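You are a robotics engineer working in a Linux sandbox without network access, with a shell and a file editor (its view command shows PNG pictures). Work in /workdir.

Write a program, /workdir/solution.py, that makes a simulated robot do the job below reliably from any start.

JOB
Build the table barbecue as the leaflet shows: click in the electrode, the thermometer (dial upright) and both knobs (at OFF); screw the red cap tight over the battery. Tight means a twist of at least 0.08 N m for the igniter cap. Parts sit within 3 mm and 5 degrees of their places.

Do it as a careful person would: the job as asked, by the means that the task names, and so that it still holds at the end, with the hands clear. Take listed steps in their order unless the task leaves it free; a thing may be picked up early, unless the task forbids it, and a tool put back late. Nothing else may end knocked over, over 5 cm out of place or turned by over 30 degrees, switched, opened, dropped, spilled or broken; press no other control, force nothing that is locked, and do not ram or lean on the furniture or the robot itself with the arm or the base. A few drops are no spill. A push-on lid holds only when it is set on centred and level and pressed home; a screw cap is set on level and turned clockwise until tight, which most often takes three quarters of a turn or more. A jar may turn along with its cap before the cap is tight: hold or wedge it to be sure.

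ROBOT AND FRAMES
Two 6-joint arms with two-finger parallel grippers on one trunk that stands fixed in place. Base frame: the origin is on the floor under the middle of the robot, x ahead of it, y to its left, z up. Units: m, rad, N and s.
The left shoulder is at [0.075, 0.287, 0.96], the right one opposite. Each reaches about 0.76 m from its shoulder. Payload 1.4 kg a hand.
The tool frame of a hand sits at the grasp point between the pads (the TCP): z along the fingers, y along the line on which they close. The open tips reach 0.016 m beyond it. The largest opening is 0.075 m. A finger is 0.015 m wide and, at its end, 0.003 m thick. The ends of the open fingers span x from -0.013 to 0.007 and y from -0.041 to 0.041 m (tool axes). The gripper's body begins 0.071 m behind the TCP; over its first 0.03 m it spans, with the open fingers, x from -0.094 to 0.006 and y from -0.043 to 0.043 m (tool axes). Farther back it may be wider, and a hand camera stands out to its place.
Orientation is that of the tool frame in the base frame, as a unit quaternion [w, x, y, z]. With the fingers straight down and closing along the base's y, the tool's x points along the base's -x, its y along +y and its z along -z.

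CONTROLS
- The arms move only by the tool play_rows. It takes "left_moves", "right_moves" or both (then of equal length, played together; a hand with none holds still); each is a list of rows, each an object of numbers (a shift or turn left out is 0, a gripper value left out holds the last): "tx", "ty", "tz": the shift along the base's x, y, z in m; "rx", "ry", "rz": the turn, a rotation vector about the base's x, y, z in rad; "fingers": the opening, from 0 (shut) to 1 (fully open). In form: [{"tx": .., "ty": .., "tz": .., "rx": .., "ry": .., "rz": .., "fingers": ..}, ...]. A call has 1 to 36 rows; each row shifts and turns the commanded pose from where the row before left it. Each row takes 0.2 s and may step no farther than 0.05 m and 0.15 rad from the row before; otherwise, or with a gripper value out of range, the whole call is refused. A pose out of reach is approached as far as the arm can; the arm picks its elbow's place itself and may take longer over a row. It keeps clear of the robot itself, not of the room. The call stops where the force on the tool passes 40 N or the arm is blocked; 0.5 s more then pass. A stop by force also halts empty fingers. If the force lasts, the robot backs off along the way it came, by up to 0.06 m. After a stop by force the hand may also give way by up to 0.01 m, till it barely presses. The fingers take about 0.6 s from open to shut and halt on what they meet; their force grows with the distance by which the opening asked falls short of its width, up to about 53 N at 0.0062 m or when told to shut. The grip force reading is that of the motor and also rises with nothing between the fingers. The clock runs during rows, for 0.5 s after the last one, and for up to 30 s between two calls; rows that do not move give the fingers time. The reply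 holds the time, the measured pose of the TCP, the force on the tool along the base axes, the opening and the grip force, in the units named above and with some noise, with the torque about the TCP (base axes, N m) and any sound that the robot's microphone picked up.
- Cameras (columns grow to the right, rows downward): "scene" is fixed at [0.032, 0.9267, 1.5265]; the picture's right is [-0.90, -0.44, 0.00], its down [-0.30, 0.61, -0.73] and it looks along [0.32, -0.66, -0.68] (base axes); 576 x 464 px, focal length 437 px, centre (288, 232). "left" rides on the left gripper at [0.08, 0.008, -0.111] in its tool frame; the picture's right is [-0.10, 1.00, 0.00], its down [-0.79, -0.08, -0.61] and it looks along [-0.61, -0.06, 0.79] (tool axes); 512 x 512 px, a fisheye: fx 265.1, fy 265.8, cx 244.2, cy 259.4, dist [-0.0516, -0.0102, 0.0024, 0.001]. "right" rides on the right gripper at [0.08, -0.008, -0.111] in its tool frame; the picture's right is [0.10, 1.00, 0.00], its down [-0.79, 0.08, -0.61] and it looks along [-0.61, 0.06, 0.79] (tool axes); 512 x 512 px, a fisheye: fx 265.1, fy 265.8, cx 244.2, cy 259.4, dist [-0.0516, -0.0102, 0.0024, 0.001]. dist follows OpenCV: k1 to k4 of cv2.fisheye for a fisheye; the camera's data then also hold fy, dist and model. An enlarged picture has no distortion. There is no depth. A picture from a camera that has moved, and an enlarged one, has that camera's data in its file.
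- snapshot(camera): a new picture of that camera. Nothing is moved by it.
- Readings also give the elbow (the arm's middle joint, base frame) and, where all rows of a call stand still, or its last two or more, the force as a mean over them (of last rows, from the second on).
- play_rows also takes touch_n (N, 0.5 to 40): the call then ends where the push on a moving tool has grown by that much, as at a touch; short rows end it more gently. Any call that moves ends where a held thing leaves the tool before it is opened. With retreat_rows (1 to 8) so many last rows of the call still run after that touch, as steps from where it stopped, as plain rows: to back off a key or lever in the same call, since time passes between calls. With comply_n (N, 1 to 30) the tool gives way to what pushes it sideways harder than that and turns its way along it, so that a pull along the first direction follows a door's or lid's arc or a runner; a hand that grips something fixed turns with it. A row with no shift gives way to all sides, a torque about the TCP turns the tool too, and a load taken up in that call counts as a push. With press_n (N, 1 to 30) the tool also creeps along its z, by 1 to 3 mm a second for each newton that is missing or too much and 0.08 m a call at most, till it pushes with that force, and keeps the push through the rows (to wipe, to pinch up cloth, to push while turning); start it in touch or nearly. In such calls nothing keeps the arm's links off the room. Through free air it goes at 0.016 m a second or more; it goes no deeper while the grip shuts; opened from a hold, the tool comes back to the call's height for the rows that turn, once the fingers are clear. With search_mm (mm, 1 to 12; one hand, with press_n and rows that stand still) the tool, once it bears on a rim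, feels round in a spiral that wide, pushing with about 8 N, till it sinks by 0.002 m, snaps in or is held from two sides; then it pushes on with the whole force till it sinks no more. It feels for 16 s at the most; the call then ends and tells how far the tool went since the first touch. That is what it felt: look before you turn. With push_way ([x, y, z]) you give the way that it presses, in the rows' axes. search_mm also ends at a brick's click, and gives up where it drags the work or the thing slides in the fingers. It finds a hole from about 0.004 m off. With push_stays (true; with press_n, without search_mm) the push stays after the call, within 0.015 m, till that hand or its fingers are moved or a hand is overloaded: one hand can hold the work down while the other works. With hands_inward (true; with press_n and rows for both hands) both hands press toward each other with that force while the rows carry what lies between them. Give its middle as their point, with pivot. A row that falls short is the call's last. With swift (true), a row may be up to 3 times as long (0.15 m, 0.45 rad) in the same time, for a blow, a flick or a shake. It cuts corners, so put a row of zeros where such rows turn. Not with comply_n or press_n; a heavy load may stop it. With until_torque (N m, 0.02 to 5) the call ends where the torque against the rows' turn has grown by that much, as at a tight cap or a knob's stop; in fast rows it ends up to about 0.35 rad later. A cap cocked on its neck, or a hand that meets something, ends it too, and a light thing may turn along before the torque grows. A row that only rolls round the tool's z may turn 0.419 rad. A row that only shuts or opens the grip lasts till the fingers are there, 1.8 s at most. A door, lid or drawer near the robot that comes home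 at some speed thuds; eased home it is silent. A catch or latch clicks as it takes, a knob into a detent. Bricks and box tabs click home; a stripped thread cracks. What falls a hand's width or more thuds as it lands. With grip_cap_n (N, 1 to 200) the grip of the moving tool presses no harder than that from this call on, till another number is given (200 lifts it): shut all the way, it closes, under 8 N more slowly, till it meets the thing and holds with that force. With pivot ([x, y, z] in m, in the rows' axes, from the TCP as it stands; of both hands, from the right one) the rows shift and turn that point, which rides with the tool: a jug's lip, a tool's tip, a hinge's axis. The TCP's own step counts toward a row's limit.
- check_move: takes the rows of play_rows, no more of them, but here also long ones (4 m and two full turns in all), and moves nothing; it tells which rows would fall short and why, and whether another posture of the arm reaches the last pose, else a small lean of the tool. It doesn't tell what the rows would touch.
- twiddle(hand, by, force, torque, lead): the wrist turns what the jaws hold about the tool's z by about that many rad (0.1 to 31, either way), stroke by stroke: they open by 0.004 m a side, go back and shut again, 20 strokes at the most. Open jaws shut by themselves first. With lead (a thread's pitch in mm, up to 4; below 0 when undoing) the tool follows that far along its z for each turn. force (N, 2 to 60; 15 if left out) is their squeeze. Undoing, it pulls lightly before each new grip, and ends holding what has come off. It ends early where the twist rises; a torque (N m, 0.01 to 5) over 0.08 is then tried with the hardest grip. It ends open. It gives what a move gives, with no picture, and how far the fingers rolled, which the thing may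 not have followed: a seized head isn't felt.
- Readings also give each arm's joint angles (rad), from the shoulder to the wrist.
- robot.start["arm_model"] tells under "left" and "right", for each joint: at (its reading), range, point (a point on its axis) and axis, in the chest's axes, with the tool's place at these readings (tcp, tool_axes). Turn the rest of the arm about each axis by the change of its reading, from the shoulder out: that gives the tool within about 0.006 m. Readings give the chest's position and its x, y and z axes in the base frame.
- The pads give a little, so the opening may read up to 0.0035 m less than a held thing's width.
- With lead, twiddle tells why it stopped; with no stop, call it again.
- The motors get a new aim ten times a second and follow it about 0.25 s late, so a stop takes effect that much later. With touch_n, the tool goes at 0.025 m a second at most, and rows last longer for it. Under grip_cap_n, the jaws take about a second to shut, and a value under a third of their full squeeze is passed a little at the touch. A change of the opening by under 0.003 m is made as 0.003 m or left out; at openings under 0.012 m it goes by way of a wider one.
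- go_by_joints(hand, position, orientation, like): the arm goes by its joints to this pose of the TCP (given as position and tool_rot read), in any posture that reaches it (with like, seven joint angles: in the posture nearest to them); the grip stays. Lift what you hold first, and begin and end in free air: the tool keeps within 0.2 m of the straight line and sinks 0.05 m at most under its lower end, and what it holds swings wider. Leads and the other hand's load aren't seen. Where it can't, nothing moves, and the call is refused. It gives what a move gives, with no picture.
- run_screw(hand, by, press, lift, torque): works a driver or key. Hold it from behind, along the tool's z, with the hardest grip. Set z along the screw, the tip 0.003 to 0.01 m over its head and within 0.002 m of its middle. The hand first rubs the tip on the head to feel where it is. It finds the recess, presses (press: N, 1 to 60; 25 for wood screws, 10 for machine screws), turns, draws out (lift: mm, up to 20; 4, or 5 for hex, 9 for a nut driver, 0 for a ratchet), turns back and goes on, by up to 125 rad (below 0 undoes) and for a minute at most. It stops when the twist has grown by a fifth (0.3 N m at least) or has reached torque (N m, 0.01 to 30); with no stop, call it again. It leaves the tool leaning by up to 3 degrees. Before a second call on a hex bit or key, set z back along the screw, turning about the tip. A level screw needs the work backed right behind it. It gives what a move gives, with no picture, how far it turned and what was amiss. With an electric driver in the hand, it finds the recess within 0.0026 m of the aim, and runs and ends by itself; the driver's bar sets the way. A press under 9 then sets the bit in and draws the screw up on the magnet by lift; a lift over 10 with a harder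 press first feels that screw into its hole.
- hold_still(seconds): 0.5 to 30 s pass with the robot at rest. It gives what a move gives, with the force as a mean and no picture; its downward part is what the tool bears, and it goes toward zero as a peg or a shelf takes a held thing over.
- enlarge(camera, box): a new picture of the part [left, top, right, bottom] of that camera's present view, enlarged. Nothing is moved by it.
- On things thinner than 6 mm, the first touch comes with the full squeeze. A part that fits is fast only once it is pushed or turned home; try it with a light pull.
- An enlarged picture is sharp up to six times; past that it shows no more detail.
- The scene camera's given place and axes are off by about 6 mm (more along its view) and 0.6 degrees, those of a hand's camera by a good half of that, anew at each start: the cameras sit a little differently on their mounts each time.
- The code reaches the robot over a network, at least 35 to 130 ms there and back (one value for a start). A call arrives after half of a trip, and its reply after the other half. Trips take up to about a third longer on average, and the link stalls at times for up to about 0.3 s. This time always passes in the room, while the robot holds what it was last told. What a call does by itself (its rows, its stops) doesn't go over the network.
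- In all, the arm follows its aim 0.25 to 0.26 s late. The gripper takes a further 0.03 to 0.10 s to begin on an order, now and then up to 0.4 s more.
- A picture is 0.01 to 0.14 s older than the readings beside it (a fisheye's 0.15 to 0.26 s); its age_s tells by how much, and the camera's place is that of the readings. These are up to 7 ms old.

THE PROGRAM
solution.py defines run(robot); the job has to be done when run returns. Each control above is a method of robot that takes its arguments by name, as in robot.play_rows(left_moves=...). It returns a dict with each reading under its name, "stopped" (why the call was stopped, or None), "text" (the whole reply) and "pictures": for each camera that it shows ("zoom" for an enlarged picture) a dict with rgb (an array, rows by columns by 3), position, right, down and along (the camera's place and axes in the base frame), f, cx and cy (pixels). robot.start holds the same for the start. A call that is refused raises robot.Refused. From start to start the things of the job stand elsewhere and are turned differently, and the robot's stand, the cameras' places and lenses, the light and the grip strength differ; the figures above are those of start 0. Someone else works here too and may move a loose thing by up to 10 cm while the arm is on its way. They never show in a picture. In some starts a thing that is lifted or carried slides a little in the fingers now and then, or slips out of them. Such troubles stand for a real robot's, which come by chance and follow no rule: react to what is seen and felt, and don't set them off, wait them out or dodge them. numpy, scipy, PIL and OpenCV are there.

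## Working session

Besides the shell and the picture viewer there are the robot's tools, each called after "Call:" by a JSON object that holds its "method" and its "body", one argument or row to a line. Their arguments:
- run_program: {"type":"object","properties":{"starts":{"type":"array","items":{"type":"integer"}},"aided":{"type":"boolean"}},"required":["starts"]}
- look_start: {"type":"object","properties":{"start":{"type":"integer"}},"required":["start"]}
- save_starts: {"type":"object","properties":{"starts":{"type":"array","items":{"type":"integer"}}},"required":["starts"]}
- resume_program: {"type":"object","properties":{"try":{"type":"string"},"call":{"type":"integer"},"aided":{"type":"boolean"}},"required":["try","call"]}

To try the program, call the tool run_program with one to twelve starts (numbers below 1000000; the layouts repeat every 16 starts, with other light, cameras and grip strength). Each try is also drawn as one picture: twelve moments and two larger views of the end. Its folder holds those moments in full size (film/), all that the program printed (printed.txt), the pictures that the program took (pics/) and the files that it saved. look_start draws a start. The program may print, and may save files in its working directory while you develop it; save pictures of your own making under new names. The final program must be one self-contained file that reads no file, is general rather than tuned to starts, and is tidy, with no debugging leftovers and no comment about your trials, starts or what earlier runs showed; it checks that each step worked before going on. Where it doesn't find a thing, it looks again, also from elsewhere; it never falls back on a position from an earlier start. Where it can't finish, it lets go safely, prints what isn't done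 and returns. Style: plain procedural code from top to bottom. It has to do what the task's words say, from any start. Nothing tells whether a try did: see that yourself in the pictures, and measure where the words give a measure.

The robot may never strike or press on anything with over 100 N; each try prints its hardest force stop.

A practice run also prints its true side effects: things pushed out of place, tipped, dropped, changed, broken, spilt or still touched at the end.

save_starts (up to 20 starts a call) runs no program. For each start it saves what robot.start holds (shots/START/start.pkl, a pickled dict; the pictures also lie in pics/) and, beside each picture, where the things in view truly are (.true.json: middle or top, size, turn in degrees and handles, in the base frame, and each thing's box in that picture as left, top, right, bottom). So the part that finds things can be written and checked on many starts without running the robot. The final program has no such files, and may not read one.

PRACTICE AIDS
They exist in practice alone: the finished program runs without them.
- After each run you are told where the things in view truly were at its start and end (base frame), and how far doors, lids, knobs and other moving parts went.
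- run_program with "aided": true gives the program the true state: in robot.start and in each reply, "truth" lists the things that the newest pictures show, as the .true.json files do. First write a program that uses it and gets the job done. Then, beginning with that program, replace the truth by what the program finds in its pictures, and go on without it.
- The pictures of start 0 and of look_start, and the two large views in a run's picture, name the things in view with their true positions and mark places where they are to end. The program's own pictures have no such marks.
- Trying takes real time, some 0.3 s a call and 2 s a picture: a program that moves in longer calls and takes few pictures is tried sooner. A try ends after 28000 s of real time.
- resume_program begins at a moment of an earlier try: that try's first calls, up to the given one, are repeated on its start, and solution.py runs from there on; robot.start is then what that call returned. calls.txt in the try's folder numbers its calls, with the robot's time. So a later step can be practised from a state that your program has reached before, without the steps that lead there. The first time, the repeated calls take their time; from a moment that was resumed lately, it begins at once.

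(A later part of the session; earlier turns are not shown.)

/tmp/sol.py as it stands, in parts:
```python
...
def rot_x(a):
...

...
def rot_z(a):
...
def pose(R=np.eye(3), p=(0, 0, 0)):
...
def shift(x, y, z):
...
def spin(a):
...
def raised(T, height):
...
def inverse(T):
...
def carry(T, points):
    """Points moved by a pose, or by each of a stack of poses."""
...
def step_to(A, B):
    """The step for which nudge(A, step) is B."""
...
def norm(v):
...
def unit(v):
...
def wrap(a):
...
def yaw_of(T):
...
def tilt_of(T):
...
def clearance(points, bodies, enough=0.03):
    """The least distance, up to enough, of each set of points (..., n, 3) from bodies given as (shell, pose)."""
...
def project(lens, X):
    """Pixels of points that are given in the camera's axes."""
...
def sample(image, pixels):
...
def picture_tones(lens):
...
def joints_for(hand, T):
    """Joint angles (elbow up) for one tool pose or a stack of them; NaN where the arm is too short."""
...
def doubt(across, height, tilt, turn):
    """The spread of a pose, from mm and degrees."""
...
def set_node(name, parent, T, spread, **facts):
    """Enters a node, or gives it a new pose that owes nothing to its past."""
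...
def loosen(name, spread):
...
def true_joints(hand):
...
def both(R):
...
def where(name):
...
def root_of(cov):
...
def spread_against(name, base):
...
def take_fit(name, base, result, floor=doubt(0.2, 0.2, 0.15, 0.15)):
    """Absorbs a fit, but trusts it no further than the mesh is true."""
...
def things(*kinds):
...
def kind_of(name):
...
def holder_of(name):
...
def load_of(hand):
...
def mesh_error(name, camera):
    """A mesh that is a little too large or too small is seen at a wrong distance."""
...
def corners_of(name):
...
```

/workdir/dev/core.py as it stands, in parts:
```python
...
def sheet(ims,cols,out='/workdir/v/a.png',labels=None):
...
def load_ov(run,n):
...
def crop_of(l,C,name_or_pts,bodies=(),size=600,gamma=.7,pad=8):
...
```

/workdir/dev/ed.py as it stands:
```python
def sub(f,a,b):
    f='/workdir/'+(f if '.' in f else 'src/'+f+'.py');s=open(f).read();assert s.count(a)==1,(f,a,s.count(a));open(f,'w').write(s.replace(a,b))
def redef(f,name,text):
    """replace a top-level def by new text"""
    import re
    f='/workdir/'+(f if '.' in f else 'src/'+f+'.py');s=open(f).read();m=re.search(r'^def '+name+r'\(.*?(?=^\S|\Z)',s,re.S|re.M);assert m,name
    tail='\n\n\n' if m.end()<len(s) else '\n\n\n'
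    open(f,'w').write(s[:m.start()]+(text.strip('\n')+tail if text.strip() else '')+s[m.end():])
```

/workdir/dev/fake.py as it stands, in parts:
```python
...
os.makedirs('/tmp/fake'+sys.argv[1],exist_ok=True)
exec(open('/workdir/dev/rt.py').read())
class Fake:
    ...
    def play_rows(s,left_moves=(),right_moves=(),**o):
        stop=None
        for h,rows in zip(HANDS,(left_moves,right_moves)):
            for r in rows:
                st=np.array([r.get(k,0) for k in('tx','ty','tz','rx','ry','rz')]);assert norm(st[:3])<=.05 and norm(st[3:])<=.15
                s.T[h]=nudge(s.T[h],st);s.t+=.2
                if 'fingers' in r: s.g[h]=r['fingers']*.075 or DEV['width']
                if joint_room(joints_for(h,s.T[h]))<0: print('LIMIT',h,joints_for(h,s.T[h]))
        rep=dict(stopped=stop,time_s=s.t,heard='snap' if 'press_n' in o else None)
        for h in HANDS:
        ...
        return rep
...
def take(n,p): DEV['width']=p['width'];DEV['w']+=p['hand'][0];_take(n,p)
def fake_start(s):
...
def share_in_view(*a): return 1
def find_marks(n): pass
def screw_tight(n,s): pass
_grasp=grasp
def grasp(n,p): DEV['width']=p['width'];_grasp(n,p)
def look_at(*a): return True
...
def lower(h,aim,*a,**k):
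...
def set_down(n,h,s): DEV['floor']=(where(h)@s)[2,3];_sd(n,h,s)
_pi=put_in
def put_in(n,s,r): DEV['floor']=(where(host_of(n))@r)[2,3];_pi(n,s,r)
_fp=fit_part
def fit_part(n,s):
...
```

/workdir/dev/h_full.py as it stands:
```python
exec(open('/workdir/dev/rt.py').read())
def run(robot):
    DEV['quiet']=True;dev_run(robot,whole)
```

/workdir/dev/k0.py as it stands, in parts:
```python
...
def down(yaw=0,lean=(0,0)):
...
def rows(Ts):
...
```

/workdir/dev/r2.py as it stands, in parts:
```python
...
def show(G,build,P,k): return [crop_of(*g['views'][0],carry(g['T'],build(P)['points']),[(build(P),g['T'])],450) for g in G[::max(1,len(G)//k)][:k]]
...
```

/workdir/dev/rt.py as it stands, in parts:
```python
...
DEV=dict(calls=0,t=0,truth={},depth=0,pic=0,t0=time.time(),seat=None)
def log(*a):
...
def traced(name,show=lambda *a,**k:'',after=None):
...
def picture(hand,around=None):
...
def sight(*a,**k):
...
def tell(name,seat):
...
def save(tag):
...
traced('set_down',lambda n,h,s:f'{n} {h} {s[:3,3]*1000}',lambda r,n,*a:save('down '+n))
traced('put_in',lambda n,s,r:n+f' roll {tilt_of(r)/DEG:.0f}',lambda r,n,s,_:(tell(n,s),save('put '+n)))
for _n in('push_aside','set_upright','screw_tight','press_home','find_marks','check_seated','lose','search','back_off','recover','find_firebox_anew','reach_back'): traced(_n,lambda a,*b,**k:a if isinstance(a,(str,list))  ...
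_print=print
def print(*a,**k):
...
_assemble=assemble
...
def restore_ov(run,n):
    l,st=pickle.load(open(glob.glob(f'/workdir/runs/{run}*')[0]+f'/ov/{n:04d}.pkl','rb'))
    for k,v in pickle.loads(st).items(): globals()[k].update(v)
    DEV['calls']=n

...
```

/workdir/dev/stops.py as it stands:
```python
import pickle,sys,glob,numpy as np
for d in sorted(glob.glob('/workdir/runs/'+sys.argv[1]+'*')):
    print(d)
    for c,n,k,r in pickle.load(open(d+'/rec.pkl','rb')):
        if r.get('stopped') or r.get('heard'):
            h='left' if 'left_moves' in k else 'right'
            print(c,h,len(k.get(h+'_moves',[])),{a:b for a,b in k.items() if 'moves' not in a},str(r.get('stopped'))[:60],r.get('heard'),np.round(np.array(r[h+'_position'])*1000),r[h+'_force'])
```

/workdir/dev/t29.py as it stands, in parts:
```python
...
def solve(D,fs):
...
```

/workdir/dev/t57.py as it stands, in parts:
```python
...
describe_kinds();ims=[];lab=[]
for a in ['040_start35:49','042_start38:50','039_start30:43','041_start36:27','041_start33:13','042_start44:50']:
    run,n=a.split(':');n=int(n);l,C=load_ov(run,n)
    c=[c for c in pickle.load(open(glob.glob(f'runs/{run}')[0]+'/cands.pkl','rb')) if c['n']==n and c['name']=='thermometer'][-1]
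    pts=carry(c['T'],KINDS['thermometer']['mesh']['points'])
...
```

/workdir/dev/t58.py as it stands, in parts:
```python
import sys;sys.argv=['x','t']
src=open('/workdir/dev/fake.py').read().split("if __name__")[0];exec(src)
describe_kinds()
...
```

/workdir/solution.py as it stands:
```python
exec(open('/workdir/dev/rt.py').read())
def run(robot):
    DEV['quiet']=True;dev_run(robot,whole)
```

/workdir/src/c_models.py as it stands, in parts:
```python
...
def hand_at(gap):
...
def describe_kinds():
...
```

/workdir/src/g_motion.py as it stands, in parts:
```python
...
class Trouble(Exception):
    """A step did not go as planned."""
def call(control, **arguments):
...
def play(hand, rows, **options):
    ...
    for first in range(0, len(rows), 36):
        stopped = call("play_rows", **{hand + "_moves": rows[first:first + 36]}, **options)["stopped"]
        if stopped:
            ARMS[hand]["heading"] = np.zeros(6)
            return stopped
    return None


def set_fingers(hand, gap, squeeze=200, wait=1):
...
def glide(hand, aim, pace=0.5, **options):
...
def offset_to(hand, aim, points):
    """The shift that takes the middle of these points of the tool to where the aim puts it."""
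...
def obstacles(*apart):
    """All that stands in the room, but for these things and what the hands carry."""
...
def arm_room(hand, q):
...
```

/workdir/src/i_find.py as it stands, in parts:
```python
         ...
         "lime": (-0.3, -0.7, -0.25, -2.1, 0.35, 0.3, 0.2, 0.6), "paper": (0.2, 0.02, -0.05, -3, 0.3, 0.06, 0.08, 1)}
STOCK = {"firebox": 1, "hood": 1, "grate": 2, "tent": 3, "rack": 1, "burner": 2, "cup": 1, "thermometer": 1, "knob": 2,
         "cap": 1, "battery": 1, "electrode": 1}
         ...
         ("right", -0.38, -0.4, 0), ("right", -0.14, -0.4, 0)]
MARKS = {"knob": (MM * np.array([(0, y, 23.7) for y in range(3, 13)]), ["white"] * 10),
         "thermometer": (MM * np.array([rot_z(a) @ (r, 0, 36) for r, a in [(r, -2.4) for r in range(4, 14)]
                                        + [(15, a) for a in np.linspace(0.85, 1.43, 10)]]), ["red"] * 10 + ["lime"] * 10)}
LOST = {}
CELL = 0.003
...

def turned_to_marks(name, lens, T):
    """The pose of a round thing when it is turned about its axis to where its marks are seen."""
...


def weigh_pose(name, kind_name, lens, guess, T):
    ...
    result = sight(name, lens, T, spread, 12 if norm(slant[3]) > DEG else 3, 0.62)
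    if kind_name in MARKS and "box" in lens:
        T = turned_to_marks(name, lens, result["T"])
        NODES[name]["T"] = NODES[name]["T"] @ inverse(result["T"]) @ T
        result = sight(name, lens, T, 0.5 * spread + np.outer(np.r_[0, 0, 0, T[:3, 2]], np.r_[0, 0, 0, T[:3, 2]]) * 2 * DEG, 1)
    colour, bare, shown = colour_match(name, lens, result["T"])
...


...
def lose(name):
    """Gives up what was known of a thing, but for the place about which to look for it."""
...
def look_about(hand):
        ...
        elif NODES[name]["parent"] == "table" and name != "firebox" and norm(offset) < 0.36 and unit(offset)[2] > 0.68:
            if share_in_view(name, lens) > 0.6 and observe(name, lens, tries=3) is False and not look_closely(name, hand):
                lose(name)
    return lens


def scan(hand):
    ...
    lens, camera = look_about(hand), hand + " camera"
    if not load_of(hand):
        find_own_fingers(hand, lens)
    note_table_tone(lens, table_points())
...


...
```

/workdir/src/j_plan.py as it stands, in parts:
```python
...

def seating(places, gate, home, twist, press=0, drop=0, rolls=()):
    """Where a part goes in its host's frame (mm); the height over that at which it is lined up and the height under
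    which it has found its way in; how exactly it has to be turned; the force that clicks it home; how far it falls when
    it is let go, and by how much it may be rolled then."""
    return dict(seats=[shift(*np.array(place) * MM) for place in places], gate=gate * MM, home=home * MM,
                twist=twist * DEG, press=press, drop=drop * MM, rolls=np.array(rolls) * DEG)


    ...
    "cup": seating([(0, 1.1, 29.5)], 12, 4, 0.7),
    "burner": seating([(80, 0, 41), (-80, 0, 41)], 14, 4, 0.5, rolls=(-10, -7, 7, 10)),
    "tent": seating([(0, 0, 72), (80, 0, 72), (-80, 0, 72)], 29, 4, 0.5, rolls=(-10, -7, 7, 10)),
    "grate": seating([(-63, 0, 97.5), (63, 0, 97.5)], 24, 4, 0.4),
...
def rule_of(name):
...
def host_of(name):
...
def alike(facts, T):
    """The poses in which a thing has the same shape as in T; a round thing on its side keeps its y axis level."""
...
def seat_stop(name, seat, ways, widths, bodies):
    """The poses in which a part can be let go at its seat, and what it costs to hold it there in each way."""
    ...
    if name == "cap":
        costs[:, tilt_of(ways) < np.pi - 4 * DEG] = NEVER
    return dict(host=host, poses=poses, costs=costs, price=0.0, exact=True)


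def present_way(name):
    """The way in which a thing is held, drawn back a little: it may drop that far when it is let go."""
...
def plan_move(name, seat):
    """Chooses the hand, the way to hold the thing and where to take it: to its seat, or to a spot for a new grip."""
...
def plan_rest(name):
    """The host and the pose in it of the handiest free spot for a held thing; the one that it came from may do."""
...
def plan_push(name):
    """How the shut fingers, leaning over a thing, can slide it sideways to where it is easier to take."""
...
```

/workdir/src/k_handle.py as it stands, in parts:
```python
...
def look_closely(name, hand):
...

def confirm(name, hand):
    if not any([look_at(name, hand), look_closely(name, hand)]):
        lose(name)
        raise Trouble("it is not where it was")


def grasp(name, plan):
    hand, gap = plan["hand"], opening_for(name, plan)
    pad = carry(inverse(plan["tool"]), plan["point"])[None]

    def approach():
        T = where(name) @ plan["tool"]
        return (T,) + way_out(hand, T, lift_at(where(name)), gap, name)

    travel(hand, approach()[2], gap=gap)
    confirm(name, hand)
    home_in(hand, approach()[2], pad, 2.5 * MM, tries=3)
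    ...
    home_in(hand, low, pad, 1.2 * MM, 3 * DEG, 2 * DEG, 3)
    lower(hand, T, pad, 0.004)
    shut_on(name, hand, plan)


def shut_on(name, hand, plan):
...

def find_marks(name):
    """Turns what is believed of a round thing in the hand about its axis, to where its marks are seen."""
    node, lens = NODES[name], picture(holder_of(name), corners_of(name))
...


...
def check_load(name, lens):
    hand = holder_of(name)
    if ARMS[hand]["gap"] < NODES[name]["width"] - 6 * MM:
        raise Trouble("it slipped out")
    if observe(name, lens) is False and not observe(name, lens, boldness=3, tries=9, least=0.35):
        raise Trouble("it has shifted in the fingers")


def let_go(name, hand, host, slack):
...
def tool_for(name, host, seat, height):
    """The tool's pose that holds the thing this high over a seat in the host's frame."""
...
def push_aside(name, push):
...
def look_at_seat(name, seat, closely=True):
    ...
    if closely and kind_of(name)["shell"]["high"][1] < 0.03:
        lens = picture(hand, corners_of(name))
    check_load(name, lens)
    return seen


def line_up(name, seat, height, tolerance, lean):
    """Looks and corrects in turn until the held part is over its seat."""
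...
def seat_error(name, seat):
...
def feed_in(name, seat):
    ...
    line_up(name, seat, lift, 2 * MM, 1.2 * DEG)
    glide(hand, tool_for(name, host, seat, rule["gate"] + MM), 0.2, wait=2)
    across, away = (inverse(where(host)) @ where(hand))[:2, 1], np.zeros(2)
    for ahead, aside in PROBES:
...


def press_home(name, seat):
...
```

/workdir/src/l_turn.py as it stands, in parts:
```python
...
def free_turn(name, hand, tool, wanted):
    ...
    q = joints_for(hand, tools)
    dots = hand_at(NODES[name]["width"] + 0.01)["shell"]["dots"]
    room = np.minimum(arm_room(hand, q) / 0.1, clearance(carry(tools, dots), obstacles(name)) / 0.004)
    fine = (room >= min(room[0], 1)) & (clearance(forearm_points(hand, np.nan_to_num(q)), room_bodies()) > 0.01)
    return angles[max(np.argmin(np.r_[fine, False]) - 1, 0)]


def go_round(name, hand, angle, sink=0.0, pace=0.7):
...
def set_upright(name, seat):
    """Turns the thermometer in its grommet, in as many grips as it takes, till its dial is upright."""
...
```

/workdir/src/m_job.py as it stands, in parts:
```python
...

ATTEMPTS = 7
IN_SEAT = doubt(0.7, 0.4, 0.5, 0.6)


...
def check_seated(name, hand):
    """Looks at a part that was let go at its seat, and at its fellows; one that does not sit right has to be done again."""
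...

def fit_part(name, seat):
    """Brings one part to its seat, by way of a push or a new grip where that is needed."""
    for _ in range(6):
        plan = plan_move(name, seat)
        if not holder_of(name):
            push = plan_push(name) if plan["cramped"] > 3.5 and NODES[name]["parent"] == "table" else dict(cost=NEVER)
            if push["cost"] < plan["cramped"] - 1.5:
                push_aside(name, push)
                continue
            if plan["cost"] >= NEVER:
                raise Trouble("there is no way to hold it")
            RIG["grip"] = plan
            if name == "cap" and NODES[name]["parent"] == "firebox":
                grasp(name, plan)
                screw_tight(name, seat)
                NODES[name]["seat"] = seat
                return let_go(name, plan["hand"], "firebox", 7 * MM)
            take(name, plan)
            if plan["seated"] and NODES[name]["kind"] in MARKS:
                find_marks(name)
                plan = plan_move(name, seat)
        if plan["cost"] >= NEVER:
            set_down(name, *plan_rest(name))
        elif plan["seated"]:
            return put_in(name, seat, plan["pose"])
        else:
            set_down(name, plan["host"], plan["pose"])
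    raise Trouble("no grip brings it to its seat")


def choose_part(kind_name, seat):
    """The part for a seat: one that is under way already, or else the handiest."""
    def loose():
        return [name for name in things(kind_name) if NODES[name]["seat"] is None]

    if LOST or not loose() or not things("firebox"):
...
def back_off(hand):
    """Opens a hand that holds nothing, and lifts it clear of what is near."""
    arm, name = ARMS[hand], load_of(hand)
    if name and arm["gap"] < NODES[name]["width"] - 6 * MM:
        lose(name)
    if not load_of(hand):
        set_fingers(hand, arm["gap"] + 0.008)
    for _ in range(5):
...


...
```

View /workdir/v/a.png

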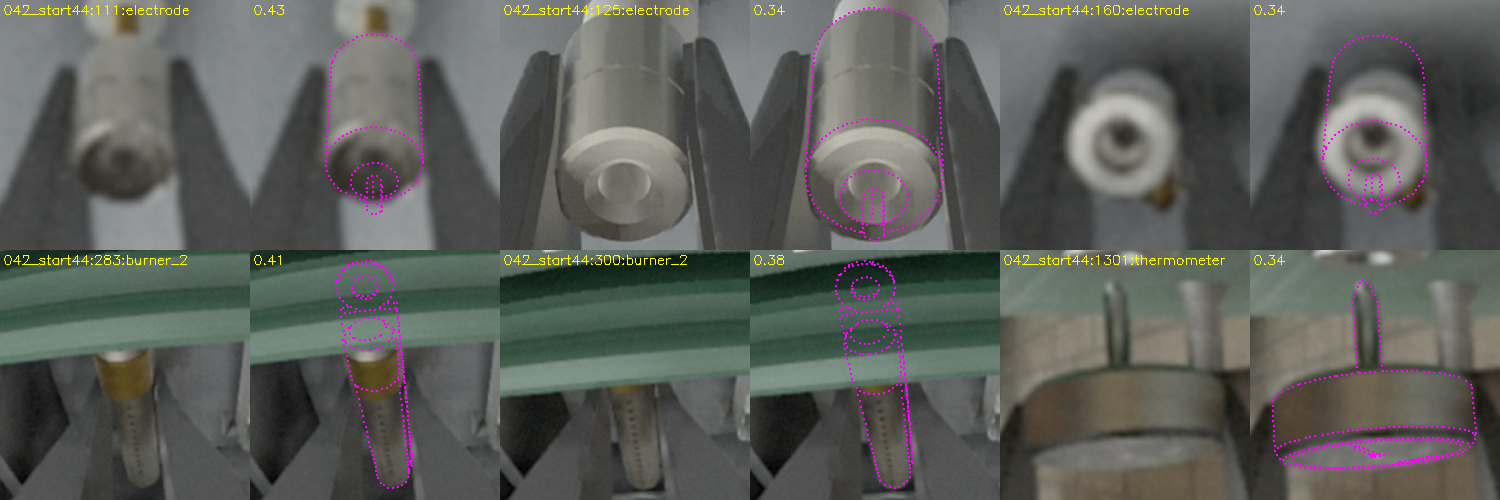

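```bash
cd /workdir && cat > dev/t60.py <<'E'
# flip test on close views of lying parts
exec(open('/workdir/dev/core.py').read())
import re
describe_kinds();kind_name=sys.argv[1];ims=[];lab=[]
H={'electrode':.024,'battery':.05}[kind_name];F=shift(0,0,H)@pose(rot_x(np.pi))
for d in sorted(glob.glob('runs/03[3-9]*')+glob.glob('runs/04*')):
    if not os.path.exists(d+'/log.txt'): continue
    ns=[int(m[1]) for m in re.findall(rf'(see|cand) {kind_name} (\d+) Z',open(d+'/log.txt').read())]
    k=0;o=''
    for n in dict.fromkeys(ns):
        try: l,C=load_ov(d[5:],n)
        except Exception: continue
        if kind_name not in things() or NODES[kind_name]['parent']!='table': continue
        T=where(kind_name)
        if abs(T[2,2])>.5: continue
        sp=doubt(2,1,.3,3)
        a,b=[sight(kind_name,l,S,sp,3,1) for S in(T,T@F)]
        o+=f" {n}:{a['score']:.2f}/{b['score']:.2f}";k+=1
        if k==2 and len(ims)<12:
            pts=carry(a['T'],kind_of(kind_name)['mesh']['points']);ims+=[crop_of(l,C,pts,[],250,pad=20),crop_of(l,C,pts,[(kind_of(kind_name)['mesh'],a['T'])],250,pad=20)];lab+=[d[5:],'']
    if o: print(d[5:],o)
sheet(ims,6,labels=lab)
E
python dev/t60.py battery; python dev/t60.py electrode
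```

```text
037_start17  11:0.24/0.21
039_start17  12:0.24/0.04
039_start21  24:0.15/0.16
039_start22  26:0.25/0.24
039_start30  59:0.25/0.28
040_start32  15:0.20/0.18
040_start35  197:0.15/0.13 204:0.22/0.21 215:0.34/0.10 217:0.17/0.14 228:0.19/0.52 234:0.26/0.30 255:0.22/0.17 262:0.20/0.17 265:0.13/0.18 272:0.23/0.16 275:0.17/0.17 280:0.15/0.18 300:0.16/0.15 306:0.18/0.19 317:0.33/0.08 329:0.16/0.14 335:0.35/0.33 357:0.19/0.22 375:0.28/0.09 388:0.16/0.17 394:0.28/0.24 416:0.20/0.14 422:0.34/0.32 443:0.10/0.13 450:0.17/0.27 456:0.15/0.18 460:0.15/0.17 465:0.18/0.15 486:0.16/0.16 492:0.21/0.21 503:0.34/0.10 515:0.13/0.12 521:0.24/0.27 542:0.20/0.17 546:0.26/0.29 549:0.10/0.19 555:0.14/0.16 558:0.19/0.22 562:0.18/0.47 582:0.16/0.15 588:0.18/0.22 600:0.21/0.18 611:0.20/0.23 617:0.21/0.17 638:0.14/0.16 645:0.17/0.21 669:0.21/0.24 675:0.25/0.23 686:0.34/0.08 698:0.19/0.14 704:0.34/0.27 726:0.18/0.17 730:0.19/0.18 744:0.31/0.09 757:0.23/0.25 764:0.16/0.14 776:0.19/0.12 787:0.20/0.14 793:0.33/0.28 814:0.20/0.23 818:0.17/0.16
041_start33  15:0.24/0.17
041_start36  13:0.40/0.28
042_start38  26:0.26/0.22
042_start44  47:0.17/0.16
037_start17  12:0.31/0.34 13:0.35/0.29 14:0.25/0.27 27:0.21/0.22 28:0.22/0.22
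037_start22  23:0.24/0.26 24:0.15/0.18 25:0.18/0.21 36:0.28/0.35
039_start17  13:0.37/0.35 14:0.30/0.32 25:0.23/0.26 26:0.27/0.38 27:0.35/0.40 42:0.23/0.24 43:0.25/0.27
039_start21  16:0.33/0.34
039_start22  14:0.37/0.37 15:0.36/0.34
039_start30  16:0.45/0.36
040_start32  9:0.43/0.38 16:0.39/0.34 77:0.78/0.60 80:0.77/0.58
040_start35  13:0.39/0.38 14:0.33/0.32 15:0.46/0.47 24:0.42/0.40 25:0.15/0.20 76:0.79/0.56 78:0.78/0.59
041_start33  16:0.29/0.23 17:0.36/0.37 18:0.44/0.45 32:0.27/0.27 57:0.67/0.60 60:0.70/0.62 87:0.67/0.57 92:0.74/0.55 96:0.73/0.53
041_start36  14:0.36/0.38 49:0.78/0.57 52:0.75/0.48 78:0.69/0.54 84:0.69/0.53 88:0.69/0.53
042_start38  13:0.31/0.29
042_start44  17:0.25/0.30 56:0.60/0.79 59:0.59/0.77
```

View /workdir/v/a.png

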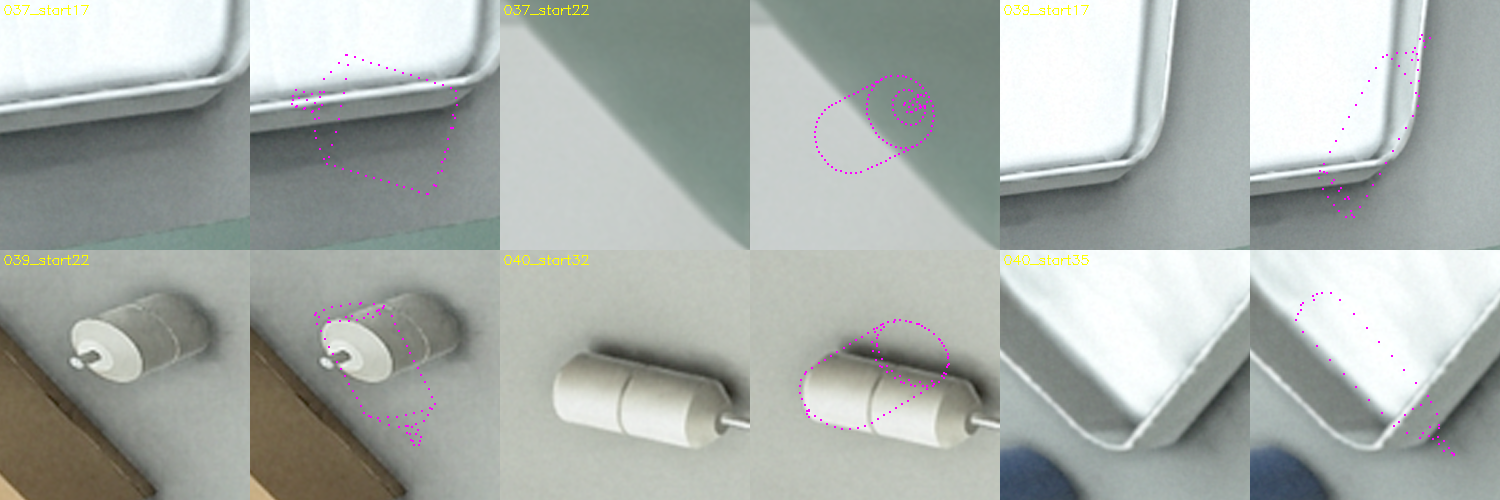

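```bash
cd /workdir && cat > /tmp/e.py <<'E'
exec(open('/workdir/dev/ed.py').read())
import re
# marks
s=open('src/i_find.py').read()
a=s.index('MARKS = {');b=s.index('LOST = {}')
s=s[:a]+'''# the tone in which the marks of a round thing stand out, and dots (mm) where it is higher (1) or lower (-1) than about them
MARKS = {"knob": (0, [(x, y, 23.7, 1 if abs(x) < 2 else -1) for x in (-3, -1, 1, 3) for y in range(4, 13)]),
         "thermometer": (1, [(*rot_z(-2.4) @ (r, 0, 36), 1) for r in range(4, 14)]
                         + [(*rot_z(a) @ (15, 0, 36), -1) for a in np.linspace(0.82, 1.46, 10)])}
'''+s[b:]
open('src/i_find.py','w').write(s)
redef('i_find','turned_to_marks','''
def turn_to_marks(name, lens, T):
    """The turn about its axis that brings a round thing to where its marks are seen; None if they do not show."""
    tone, dots = MARKS[NODES[name]["kind"]]
    dots, signs = np.array(dots)[:, :3] * MM, np.array(dots)[:, 3]
    T = inverse(where(lens["hand"] + " camera")) @ T
    eye = carry(inverse(T), np.zeros(3)) - dots.mean(0)
    turns = np.array([spin(a) for a in np.arange(360) * DEG])
    blurred = cv2.GaussianBlur(picture_tones(lens)[..., tone], (0, 0), 0.4 * MM * lens["f"] / norm(eye))
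    match = sample(blurred, project(lens, carry(T @ turns, dots))) @ signs / len(signs)
    REPORT_MARKS(name, lens, unit(eye)[2], match)
    return turns[match.argmax()] if unit(eye)[2] > 0.2 and match.max() - np.median(match) > 0.08 else None
''')
sub('i_find','''    if kind_name in MARKS and "box" in lens:
        T = turned_to_marks(name, lens, result["T"])
        NODES[name]["T"] = NODES[name]["T"] @ inverse(result["T"]) @ T
''','''    turn = turn_to_marks(name, lens, result["T"]) if kind_name in MARKS and "box" in lens else None
    if turn is not None:
        T = result["T"] @ turn
        NODES[name]["T"] = NODES[name]["T"] @ turn
''')
redef('k_handle','find_marks','''
def find_marks(name, hand):
    """Turns what is believed of a round thing about its axis to where its marks are seen, and tells whether they are."""
    node, lens = NODES[name], picture(hand, corners_of(name))
    observe(name, lens)
    turn = turn_to_marks(name, lens, where(name))
    if turn is None:
        return False
    node["T"] = node["T"] @ turn
    if holder_of(name):
        node["point"] = carry(inverse(turn), node["point"])
    loosen(name, np.r_[0, 0, 0, node["T"][:3, 2] * 2 * DEG][:, None])
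    observe(name, lens)
    return True
''')
# jumps
redef('h_sight','observe','''
def wanderings(name, boldness):
    """The ways in which a thing may have moved unnoticed, each with the gain in score and the number of edge points
    that it takes to show it. A held thing swings between the pads more readily than it slides."""
    wander = NODES[name]["wander"] * boldness
    if holder_of(name):
        return [(1.5 * wander[:, 4:5], 0.05, 50), (wander, 0.11, 100 * (kind_of(name)["shell"]["high"][1] > 0.03))]
    return [(wander, 0.06 if NODES[name]["seat"] is None else 0.1, 0)]


def sunk(name, T):
    """Whether a seated thing at this pose would reach down into what it sits on."""
    node = NODES[name]
    return node["seat"] is not None and carry(inverse(where(node["parent"]) @ node["seat"]) @ T,
                                              kind_of(name)["mesh"]["points"])[:, 2].min() < -1.8 * MM


def observe(name, lens, boldness=1.0, tries=5, least=0.45):
    """Corrects the belief by a thing in a picture; None if too little of it is in view, else whether it was there.

    Only a clearly better fit shows that the thing has wandered; then what was known of its pose is given up."""
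    camera, turn = lens["hand"] + " camera", both(where(NODES[name]["parent"])[:3, :3])
    known, error = spread_against(name, camera), mesh_error(name, camera)
    cov = known @ known.T + error @ error.T
    result, wandered = sight(name, lens, where(name), root_of(cov), 1), None
    if result["count"] < 40:
        return None
    for wander, gain, count in wanderings(name, boldness) if result["score"] < 0.66 or tries > 9 else ():
        wide = sight(name, lens, where(name), root_of(cov + turn @ wander @ wander.T @ turn.T), tries, 0.58 if tries < 10 else 1)
        step = step_to(where(name), wide["T"])
        far = step @ wide["info"] @ np.linalg.solve(np.eye(6) + cov @ wide["info"], step) > 20
        if wide["score"] > result["score"] + (gain if far else 0.01) and wide["count"] > 0.6 * result["count"]:
            if not far or wide["count"] > count and not sunk(name, wide["T"]):
                result, wandered = wide, wander if far else None
    if result["score"] < least:
        return False
    if wandered is not None:
        loosen(name, wandered)
    take_fit(name, camera, result, error)
    return True
''')
# gates
sub('j_plan','''def seating(places, gate, home, twist, press=0, drop=0, rolls=()):''','''def seating(places, gate, home, twist, press=0, drop=0, rolls=(), narrows=()):''')
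sub('j_plan','''    it is let go, and by how much it may be rolled then."""''','''    it is let go, and by how much it may be rolled then; the heights of narrow places on its way down."""''')
sub('j_plan','''drop=drop * MM, rolls=np.array(rolls) * DEG)''','''drop=drop * MM, rolls=np.array(rolls) * DEG, narrows=np.array(narrows) * MM)''')
sub('j_plan','''14, 4, 0.5, rolls=(-10, -7, 7, 10)),
    "tent"''','''14, 4, 0.5, rolls=(-10, -7, 7, 10), narrows=[36]),
    "tent"''')
sub('k_handle','''    glide(hand, tool_for(name, host, seat, rule["gate"] + MM), 0.2, wait=2)
    across''','''    for height in rule["narrows"]:
        glide(hand, tool_for(name, host, seat, height), 0.2, wait=2)
        line_up(name, seat, height, MM, 2.5 * DEG)
        lower(hand, tool_for(name, host, seat, rule["gate"] + MM), NODES[name]["T"][None, :3, 3], 0.004)
    if not len(rule["narrows"]):
        glide(hand, tool_for(name, host, seat, rule["gate"] + MM), 0.2, wait=2)
    across''')
# dial in view
sub('j_plan','''        costs[:, tilt_of(ways) < np.pi - 4 * DEG] = NEVER
''','''        costs[:, tilt_of(ways) < np.pi - 4 * DEG] = NEVER
    if name == "thermometer":
        slant = np.arccos(unit(carry(ways, ARMS["left"]["mount"][:3, 3]) - 0.036 * UP)[:, 2])
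        costs += np.minimum((np.maximum(slant - 66 * DEG, 0) / (4 * DEG)) ** 2, 20)[:, None]
''')
# grasp
sub('k_handle','''    lower(hand, T, pad, 0.004)
    shut_on''','''    lower(hand, T, pad, 0.004)
    if offset_to(hand, T, pad)[2] < -4 * MM:
        raise Trouble("the hand does not get down to it")
    shut_on''')
redef('k_handle','confirm','''
def confirm(name, hand):
    if not any([look_at(name, hand), look_closely(name, hand)]):
        lose(name)
        raise Trouble("it is not where it was")


def check_ends(name, lens):
    """The electrode's two ends can only be told apart from close by."""
    flip = shift(0, 0, 0.024) @ pose(rot_x(np.pi))
    kept, flipped = (sight(name, lens, where(name) @ T, doubt(2, 1, 0.3, 3), 3, 1)["score"] for T in (np.eye(4), flip))
    if flipped > kept + 0.04:
        NODES[name]["T"] = NODES[name]["T"] @ flip
        loosen(name, NODES[name]["wander"])
        raise Trouble("it lies the other way round")
''')
sub('k_handle','''    look_closely(name, hand)
    T, low, high = approach()
''','''    lens = picture(hand, corners_of(name))
    observe(name, lens)
    if name == "electrode":
        check_ends(name, lens)
    T, low, high = approach()
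''')
sub('k_handle','''    hand = holder_of(name)
    if ARMS[hand]["gap"] < NODES[name]["width"] - 6 * MM:
        raise Trouble("it slipped out")
    if observe''','''    if observe''')
# a slip is noticed at once
sub('g_motion','''        stopped = call("play_rows", **{hand + "_moves": rows[first:first + 36]}, **options)["stopped"]
        if stopped:
            ARMS[hand]["heading"] = np.zeros(6)
            return stopped
''','''        stopped, load = call("play_rows", **{hand + "_moves": rows[first:first + 36]}, **options)["stopped"], load_of(hand)
        if stopped:
            ARMS[hand]["heading"] = np.zeros(6)
        if load and ("left the tool" in (stopped or "") or ARMS[hand]["gap"] < NODES[load]["width"] - 6 * MM):
            lose(load)
            raise Trouble("it slipped out")
        if stopped:
            return stopped
''')
sub('m_job','''    arm, name = ARMS[hand], load_of(hand)
    if name and arm["gap"] < NODES[name]["width"] - 6 * MM:
        lose(name)
    if not load_of(hand):
        set_fingers(hand, arm["gap"] + 0.008)''','''    if not load_of(hand):
        set_fingers(hand, ARMS[hand]["gap"] + 0.008)''')
# making fast
sub('l_turn','''        find_marks(name)
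        wanted''','''        if not find_marks(name, hand):
            raise Trouble("its dial is not to be seen")
        wanted''')
redef('m_job','put_in','''
def make_fast(name, seat, release):
    """Turns and presses home the held part, which stands in its seat, and lets go; if that fails, it is left standing."""
    hand, host, node = holder_of(name), host_of(name), NODES[name]
    try:
        if name == "thermometer":
            set_upright(name, seat)
            release = seat
        if rule_of(name)["press"]:
            press_home(name, release)
        if name == "cap":
            screw_tight(name, release)
    except Trouble:
        if name in STARTED and name in things():
            let_go(name, hand, host, 7 * MM)
        raise
    let_go(name, hand, host, 7 * MM)
    rest = min(alike(kind_of(name), seat), key=lambda T: norm(step_to(T, release)[3:]))
    set_node(name, host, rest, IN_SEAT, wander=3 * SEATED, seat=seat)
    if rule_of(name)["press"] or name == "cap":
        look_at(name, hand)
    else:
        check_seated(name, hand)


def started(name, seat):
    """Whether a part that is not to be pulled out again stands in its seat already."""
    if name not in STARTED or NODES[name]["parent"] != host_of(name):
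        return False
    error = seat_error(name, seat)
    return norm(error[:2]) < 4 * MM and error[2] < 12 * MM and tilt_of(where(name)) < 12 * DEG
''')
sub('m_job','ATTEMPTS = 7\n','ATTEMPTS = 7\nSTARTED = ("cap", "thermometer")\n')
sub('m_job','''            if name == "cap" and NODES[name]["parent"] == "firebox":
                grasp(name, plan)
                screw_tight(name, seat)
                NODES[name]["seat"] = seat
                return let_go(name, plan["hand"], "firebox", 7 * MM)
''','''            if started(name, seat):
                grasp(name, plan)
                return make_fast(name, seat, seat)
''')
sub('m_job','find_marks(name)\n','find_marks(name, plan["hand"])\n')
sub('m_job','''            return put_in(name, seat, plan["pose"])''','''            feed_in(name, plan["pose"])
            return make_fast(name, seat, plan["pose"])''')
sub('dev/rt.py','''traced('put_in',lambda n,s,r:n+f' roll {tilt_of(r)/DEG:.0f}',lambda r,n,s,_:(tell(n,s),save('put '+n)))''','''traced('feed_in',lambda n,r:n+f' roll {tilt_of(r)/DEG:.0f}')
traced('make_fast',lambda n,s,r:n,lambda r,n,s,_:(tell(n,s),save('put '+n)))
def REPORT_MARKS(n,l,c,m): log('marks',n,l.get('n'),f'facing {c:.2f} peak {m.max()-np.median(m):.2f} at {wrap(m.argmax()*DEG)/DEG:.0f}')''')
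sub('dev/fake.py','''_pi=put_in
def put_in(n,s,r): DEV['floor']=(where(host_of(n))@r)[2,3];_pi(n,s,r)''','''_pi=feed_in
def feed_in(n,r): DEV['floor']=(where(host_of(n))@r)[2,3];_pi(n,r)
def check_ends(*a): pass''')
sub('dev/fake.py','def find_marks(n): pass','def find_marks(n,h): return True')
E
python /tmp/e.py; cat build.py; head -5 dev/core.py | cut -c1-200
cat > dev/t61.py <<'E'
exec(open('/workdir/dev/core.py').read())
describe_kinds()
def REPORT_MARKS(n,l,c,m): print(f'facing {c:.2f} peak {m.max()-np.median(m):.2f} at {wrap(m.argmax()*DEG)/DEG:.0f}',end='; ')
for a in '042_start38:667:knob_1 042_start38:635:knob_1 042_start44:837:knob_1 042_start44:886:knob_2 042_start38:1134:thermometer 042_start44:1269:thermometer 042_start44:1343:thermometer'.split():
    run,n,name=a.split(':');l,C=load_ov(run,int(n));name=name.replace('_',' ');observe(name,l);turn_to_marks(name,l,where(name))
print()
for a in ['040_start35:49','042_start38:50','039_start30:43','041_start36:27','041_start33:13','042_start44:50']:
    run,n=a.split(':');n=int(n);l,C=load_ov(run,n)
    c=[c for c in pickle.load(open(glob.glob(f'runs/{run}')[0]+'/cands.pkl','rb')) if c['n']==n and c['name']=='thermometer'][-1]
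    turn_to_marks('thermometer',l,c['T'])
E
python dev/t61.py
```

```text
import glob,re,sys
s='\n\n\n'.join(open(f).read().strip('\n') for f in sorted(glob.glob('/workdir/src/[a-z]_*.py')))+'\n'
s=re.sub(r'^ *REPORT\(.*\n','',s,flags=re.M)
open(sys.argv[1] if len(sys.argv)>1 else '/workdir/solution.py','w').write(s)
print(len(s.splitlines()),'lines; longest',max(map(len,s.splitlines())))
import os
os.environ['OPENBLAS_NUM_THREADS']='1'
import glob,pickle,time,sys,json
for _f in sorted(glob.glob('/workdir/src/[a-y]_*.py')): exec(compile(open(_f).read(),_f,'exec'))
np.set_printoptions(precision=4,suppress=True,linewidth=170)
facing 0.80 peak 0.48 at 0; facing 0.83 peak 0.48 at -1; facing 0.80 peak 0.55 at 0; facing 0.78 peak 0.61 at 1; facing -0.06 peak 0.05 at 79; facing 0.15 peak 0.11 at -1; facing 0.14 peak 0.17 at -1; 
facing 0.89 peak 1.38 at -2; facing 0.42 peak 0.89 at -1; facing 0.86 peak 1.18 at -1; facing 0.69 peak 1.25 at 0; facing -0.79 peak 0.06 at 40; facing 0.96 peak 1.56 at 0; 
```

```bash
cd /workdir && sed -i 's/REPORT\\(\.\*/REPORT\\w*\\(.*/' build.py && grep REPORT build.py && echo "def REPORT_MARKS(*a): pass
def REPORT(*a): pass" >> dev/core.py && (timeout 560 python dev/fake.py 0 1 2 3 4 5 6 7 thermometer 2>&1 | cut -c1-150 & timeout 560 python dev/fake.py 8 9 10 11 12 13 14 15 thermometer 2>&1 | cut -c1-150; wait)
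```

```text
s=re.sub(r'^ *REPORT\w*\(.*\n','',s,flags=re.M)
8  the:rl [] robot 74s real 3
9  the:l [] robot 52s real 1
10  the:l [] robot 36s real 1
11  the:rl [] robot 79s real 3
12  the:l [] robot 40s real 1
thermometer: its dial does not come upright
13  the:rl the: [] robot 104s real 3
14  the:l [] robot 42s real 1
thermometer: its dial does not come upright
15  the:l the: [] robot 66s real 1
0  the:rl [] robot 69s real 3
1  the:rl [] robot 93s real 3
2  the:rl [] robot 71s real 2
3  the:l [] robot 45s real 1
4  the:l [] robot 39s real 1
5  the:rl [] robot 84s real 3
6  the:rl [] robot 62s real 5
7  the:l [] robot 37s real 1
```

```bash
cd /workdir && cat > dev/t62.py <<'E'
import sys;L=int(sys.argv[1]);sys.argv=['x','t']
src=open('/workdir/dev/fake.py').read().split("if __name__")[0];exec(src)
describe_kinds();fake_start(L);DEV['w']=''
for k in SEATS:
    for n,seat in zip(things(k),SEATS[k]['seats']):
        if k!='thermometer': set_node(n,host_of(n),seat,SEATED,seat=seat)
_ft=free_turn
def free_turn(n,h,t,w):
    r=_ft(n,h,t,w);_print(f"want {w/DEG:.0f} room {r/DEG:.0f} tilt {180-tilt_of(t)/DEG:.0f} q",(true_joints(h)/DEG).round(), 'gap',round(ARMS[h]['gap'],3));return r
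_assemble()
E
python dev/t62.py 13 | head -9; python dev/t62.py 15 | head -9
```

```text
want -15 room -2 tilt 21 q [  5.  28.  87.  58.  71. 111.] gap 0.04
want 21 room 0 tilt 21 q [  5.  28.  87.  58.  71. 111.] gap 0.052
want -15 room -2 tilt 21 q [  5.  28.  87.  58.  71. 111.] gap 0.04
want 21 room 0 tilt 21 q [  5.  28.  87.  58.  71. 111.] gap 0.052
want -15 room -2 tilt 21 q [  5.  28.  87.  58.  71. 111.] gap 0.04
want 21 room 0 tilt 21 q [  5.  28.  87.  58.  71. 111.] gap 0.052
want -15 room -2 tilt 21 q [  5.  28.  87.  58.  71. 111.] gap 0.04
want 21 room 0 tilt 21 q [  5.  28.  87.  58.  71. 111.] gap 0.052
want -15 room -2 tilt 21 q [  5.  28.  87.  58.  71. 111.] gap 0.04
want -45 room -8 tilt 19 q [ 10.  30.  76.  66.  72. -63.] gap 0.04
want -37 room 0 tilt 19 q [ 10.  32.  74.  69.  71. -72.] gap 0.04
want 42 room 6 tilt 19 q [ 10.  32.  74.  69.  71. -72.] gap 0.052
want -37 room -3 tilt 19 q [ 10.  31.  75.  67.  72. -66.] gap 0.04
want 42 room 0 tilt 19 q [ 10.  31.  75.  67.  72. -66.] gap 0.052
want -37 room -3 tilt 19 q [ 10.  31.  75.  67.  72. -66.] gap 0.04
want 42 room 0 tilt 19 q [ 10.  31.  75.  67.  72. -66.] gap 0.052
want -37 room -3 tilt 19 q [ 10.  31.  75.  67.  72. -66.] gap 0.04
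want 42 room 0 tilt 19 q [ 10.  31.  75.  67.  72. -66.] gap 0.052
```

```bash
cd /workdir && cat > /tmp/e.py <<'E'
exec(open('/workdir/dev/ed.py').read())
redef('l_turn','set_upright','''
def turn_wanted(name, seat):
    """How far the thermometer has to be turned; the cap always goes on clockwise."""
    return -2.0 if name == "cap" else -yaw_of(inverse(where(host_of(name)) @ seat) @ where(name))


def plan_turn(name, seat):
    """The grip on a round part in its seat from which it can be turned farthest the way it has to go."""
    facts, wanted = kind_of(name), turn_wanted(name, seat)
    standing = spin(yaw_of(inverse(where(host_of(name)) @ seat) @ where(name)))
    costs = seat_stop(name, seat @ standing, facts["tools"], facts["widths"], obstacles(name))["costs"]
    steps = np.arange(2 + int(abs(wanted) / (2 * np.pi) * ROUND))
    worst = np.maximum.accumulate([np.roll(costs, -k if wanted > 0 else k, 2) for k in steps])
    short = steps[-1] - steps
    total = (worst + (facts["costs"] + facts["shunned"])[..., None]).T + 0.5 * short + REGRIP * (short > 0) + 30 * (steps == 0)
    start, way, side, _ = np.unravel_index(total.argmin(), total.shape)
    return dict(hand=HANDS[side], tool=spin(2 * np.pi * start / ROUND) @ facts["tools"][way], point=facts["points"][way],
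                width=facts["widths"][way], way=way, cost=total.min())


def set_upright(name, seat):
    """Turns the thermometer in its grommet as far as this grip allows, and tells whether its dial came upright."""
    hand = holder_of(name)
    for _ in range(6):
        if not find_marks(name, hand):
            raise Trouble("its dial is not to be seen")
        wanted = turn_wanted(name, seat)
        room = free_turn(name, hand, where(hand), wanted)
        if abs(wanted) < 1.5 * DEG or abs(room) < min(0.5 * abs(wanted), 0.1):
            break
        go_round(name, hand, room)
    return abs(turn_wanted(name, seat)) < 2.5 * DEG
''')
sub('l_turn','''    dots = hand_at(NODES[name]["width"] + 0.01)["shell"]["dots"]
    room = np.minimum(arm_room(hand, q) / 0.1, clearance(carry(tools, dots), obstacles(name)) / 0.004)
''','''    dots = hand_at(ARMS[hand]["gap"] + 0.004)["shell"]["dots"]
    room = np.minimum(arm_room(hand, q) / 0.07, clearance(carry(tools, dots), obstacles(name)) / 0.002)
''')
redef('m_job','make_fast','''
def make_fast(name, seat, release):
    """Turns and presses home the held part, which stands in its seat, and lets go; tells whether it is done.

    The cap and the thermometer are left standing where one grip is not enough or something goes wrong."""
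    hand, host = holder_of(name), host_of(name)
    try:
        done = name != "thermometer" or set_upright(name, seat)
        if done and rule_of(name)["press"]:
            press_home(name, seat)
        if name == "cap":
            screw_tight(name, release)
    except Trouble:
        if name in STARTED and name in things():
            let_go(name, hand, host, 7 * MM)
        raise
    let_go(name, hand, host, 7 * MM)
    if done:
        rest = min(alike(kind_of(name), seat), key=lambda T: norm(step_to(T, seat if name in STARTED else release)[3:]))
        set_node(name, host, rest, IN_SEAT, wander=3 * SEATED, seat=seat)
    if rule_of(name)["press"] or name == "cap":
        look_at(name, hand)
    else:
        check_seated(name, hand)
    return done
''')
redef('m_job','fit_part','''
def fit_part(name, seat):
    """Brings one part to its seat, by way of a push or a new grip where that is needed."""
    for _ in range(9):
        if started(name, seat):
            RIG["grip"] = plan = plan_turn(name, seat)
            if plan["cost"] >= NEVER:
                raise Trouble("there is no way to turn it")
            grasp(name, plan)
            if make_fast(name, seat, seat):
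                return
            continue
        plan = plan_move(name, seat)
        if not holder_of(name):
            push = plan_push(name) if plan["cramped"] > 3.5 and NODES[name]["parent"] == "table" else dict(cost=NEVER)
            if push["cost"] < plan["cramped"] - 1.5:
                push_aside(name, push)
                continue
            if plan["cost"] >= NEVER:
                raise Trouble("there is no way to hold it")
            RIG["grip"] = plan
            take(name, plan)
            if plan["seated"] and NODES[name]["kind"] in MARKS:
                find_marks(name, plan["hand"])
                plan = plan_move(name, seat)
        if plan["cost"] >= NEVER:
            set_down(name, *plan_rest(name))
        elif plan["seated"]:
            feed_in(name, plan["pose"])
            if make_fast(name, seat, plan["pose"]):
                return
        else:
            set_down(name, plan["host"], plan["pose"])
    raise Trouble("no grip brings it to its seat")
''')
sub('m_job','error[2] < 12 * MM','error[2] < 17 * MM')
sub('dev/fake.py',"def grasp(n,p): DEV['width']=p['width'];","def grasp(n,p): DEV['width']=p['width'];DEV['w']+='.';")
E
python /tmp/e.py;  (timeout 560 python dev/fake.py 0 1 2 3 4 5 6 7 thermometer 2>&1 | cut -c1-150 & timeout 560 python dev/fake.py 8 9 10 11 12 13 14 15 thermometer 2>&1 | cut -c1-150; wait) | sed 's/robot.*//' | tr '\n' ';'
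```

```text
LIMIT left [0.2 0.8 0.7 1.5 1.9 1.3];LIMIT left [0.2 0.8 0.7 1.5 1.9 1.3];LIMIT left [0.2 0.8 0.7 1.5 1.9 1.3];LIMIT left [0.2 0.8 0.7 1.5 1.9 1.3];LIMIT left [0.2 0.8 0.7 1.5 1.9 1.3];8  the:r.l.. [] ;9  the:l.. [] ;10  the:l. [] ;11  the:r.l.. [] ;12  the:l. [] ;13  the:r.l.. [] ;LIMIT left [ 0.   0.6  1.1  1.5  1.2 -1.8];LIMIT left [ 0.   0.6  1.1  1.5  1.2 -1.8];LIMIT left [ 0.   0.6  1.1  1.5  1.2 -1.8];LIMIT left [ 0.   0.6  1.1  1.5  1.2 -1.8];14  the:l.. [] ;15  the:l.. [] ;0  the:r.l. [] ;1  the:r.l.. [] ;2  the:r.l.. [] ;3  the:l.. [] ;4  the:l. [] ;5  the:r.l.. [] ;6  the:r.l. [] ;7  the:l. [] ;
```

```bash
cd /workdir && sed -i "s/print('LIMIT',h,joints_for(h,s.T\[h\]))/print('LIMIT',h,np.round(joint_room(joints_for(h,s.T[h]))*1000),[f.name for f in traceback.extract_stack() if 'src' in f.filename][-6:-2])/" dev/fake.py && python dev/fake.py 8 14 thermometer | cut -c1-120 | uniq
```

```text
LIMIT left -1.0 ['make_fast', 'let_go', 'glide', 'drive']
LIMIT left -5.0 ['make_fast', 'let_go', 'glide', 'drive']
LIMIT left -10.0 ['make_fast', 'let_go', 'glide', 'drive']
8  the:r.l.. [] robot 80s real 3
LIMIT left -3.0 ['make_fast', 'let_go', 'glide', 'drive']
LIMIT left -11.0 ['make_fast', 'let_go', 'glide', 'drive']
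14  the:l.. [] robot 48s real 1
```

```bash
cd /workdir && cat > /tmp/e.py <<'E'
exec(open('/workdir/dev/ed.py').read())
sub('l_turn','''    room = np.minimum(arm_room(hand, q) / 0.07, clearance(carry(tools, dots), obstacles(name)) / 0.002)
''','''    reach = np.minimum(arm_room(hand, q) / 0.07, arm_room(hand, joints_for(hand, raised(tools, 0.035))) / 0.03)
    room = np.minimum(reach, clearance(carry(tools, dots), obstacles(name)) / 0.002)
''')
E
python /tmp/e.py; python dev/fake.py 8 14 thermometer | cut -c1-120 | uniq; python dev/fake.py 3 | cut -c1-200; cp dev/h_full.py solution.py
```

```text
8  the:r.l.. [] robot 79s real 3
14  the:l.. [] robot 48s real 1
3  ele:l.l. cup:l. bur:r.l. bur:r.l. ten:r.l. ten:r.l. ten:l.l. gra:l. gra:l. kno:l. kno:r. bat:l. cap:r.l. hoo:l.l. the:l.. [] robot 664s real 26
```

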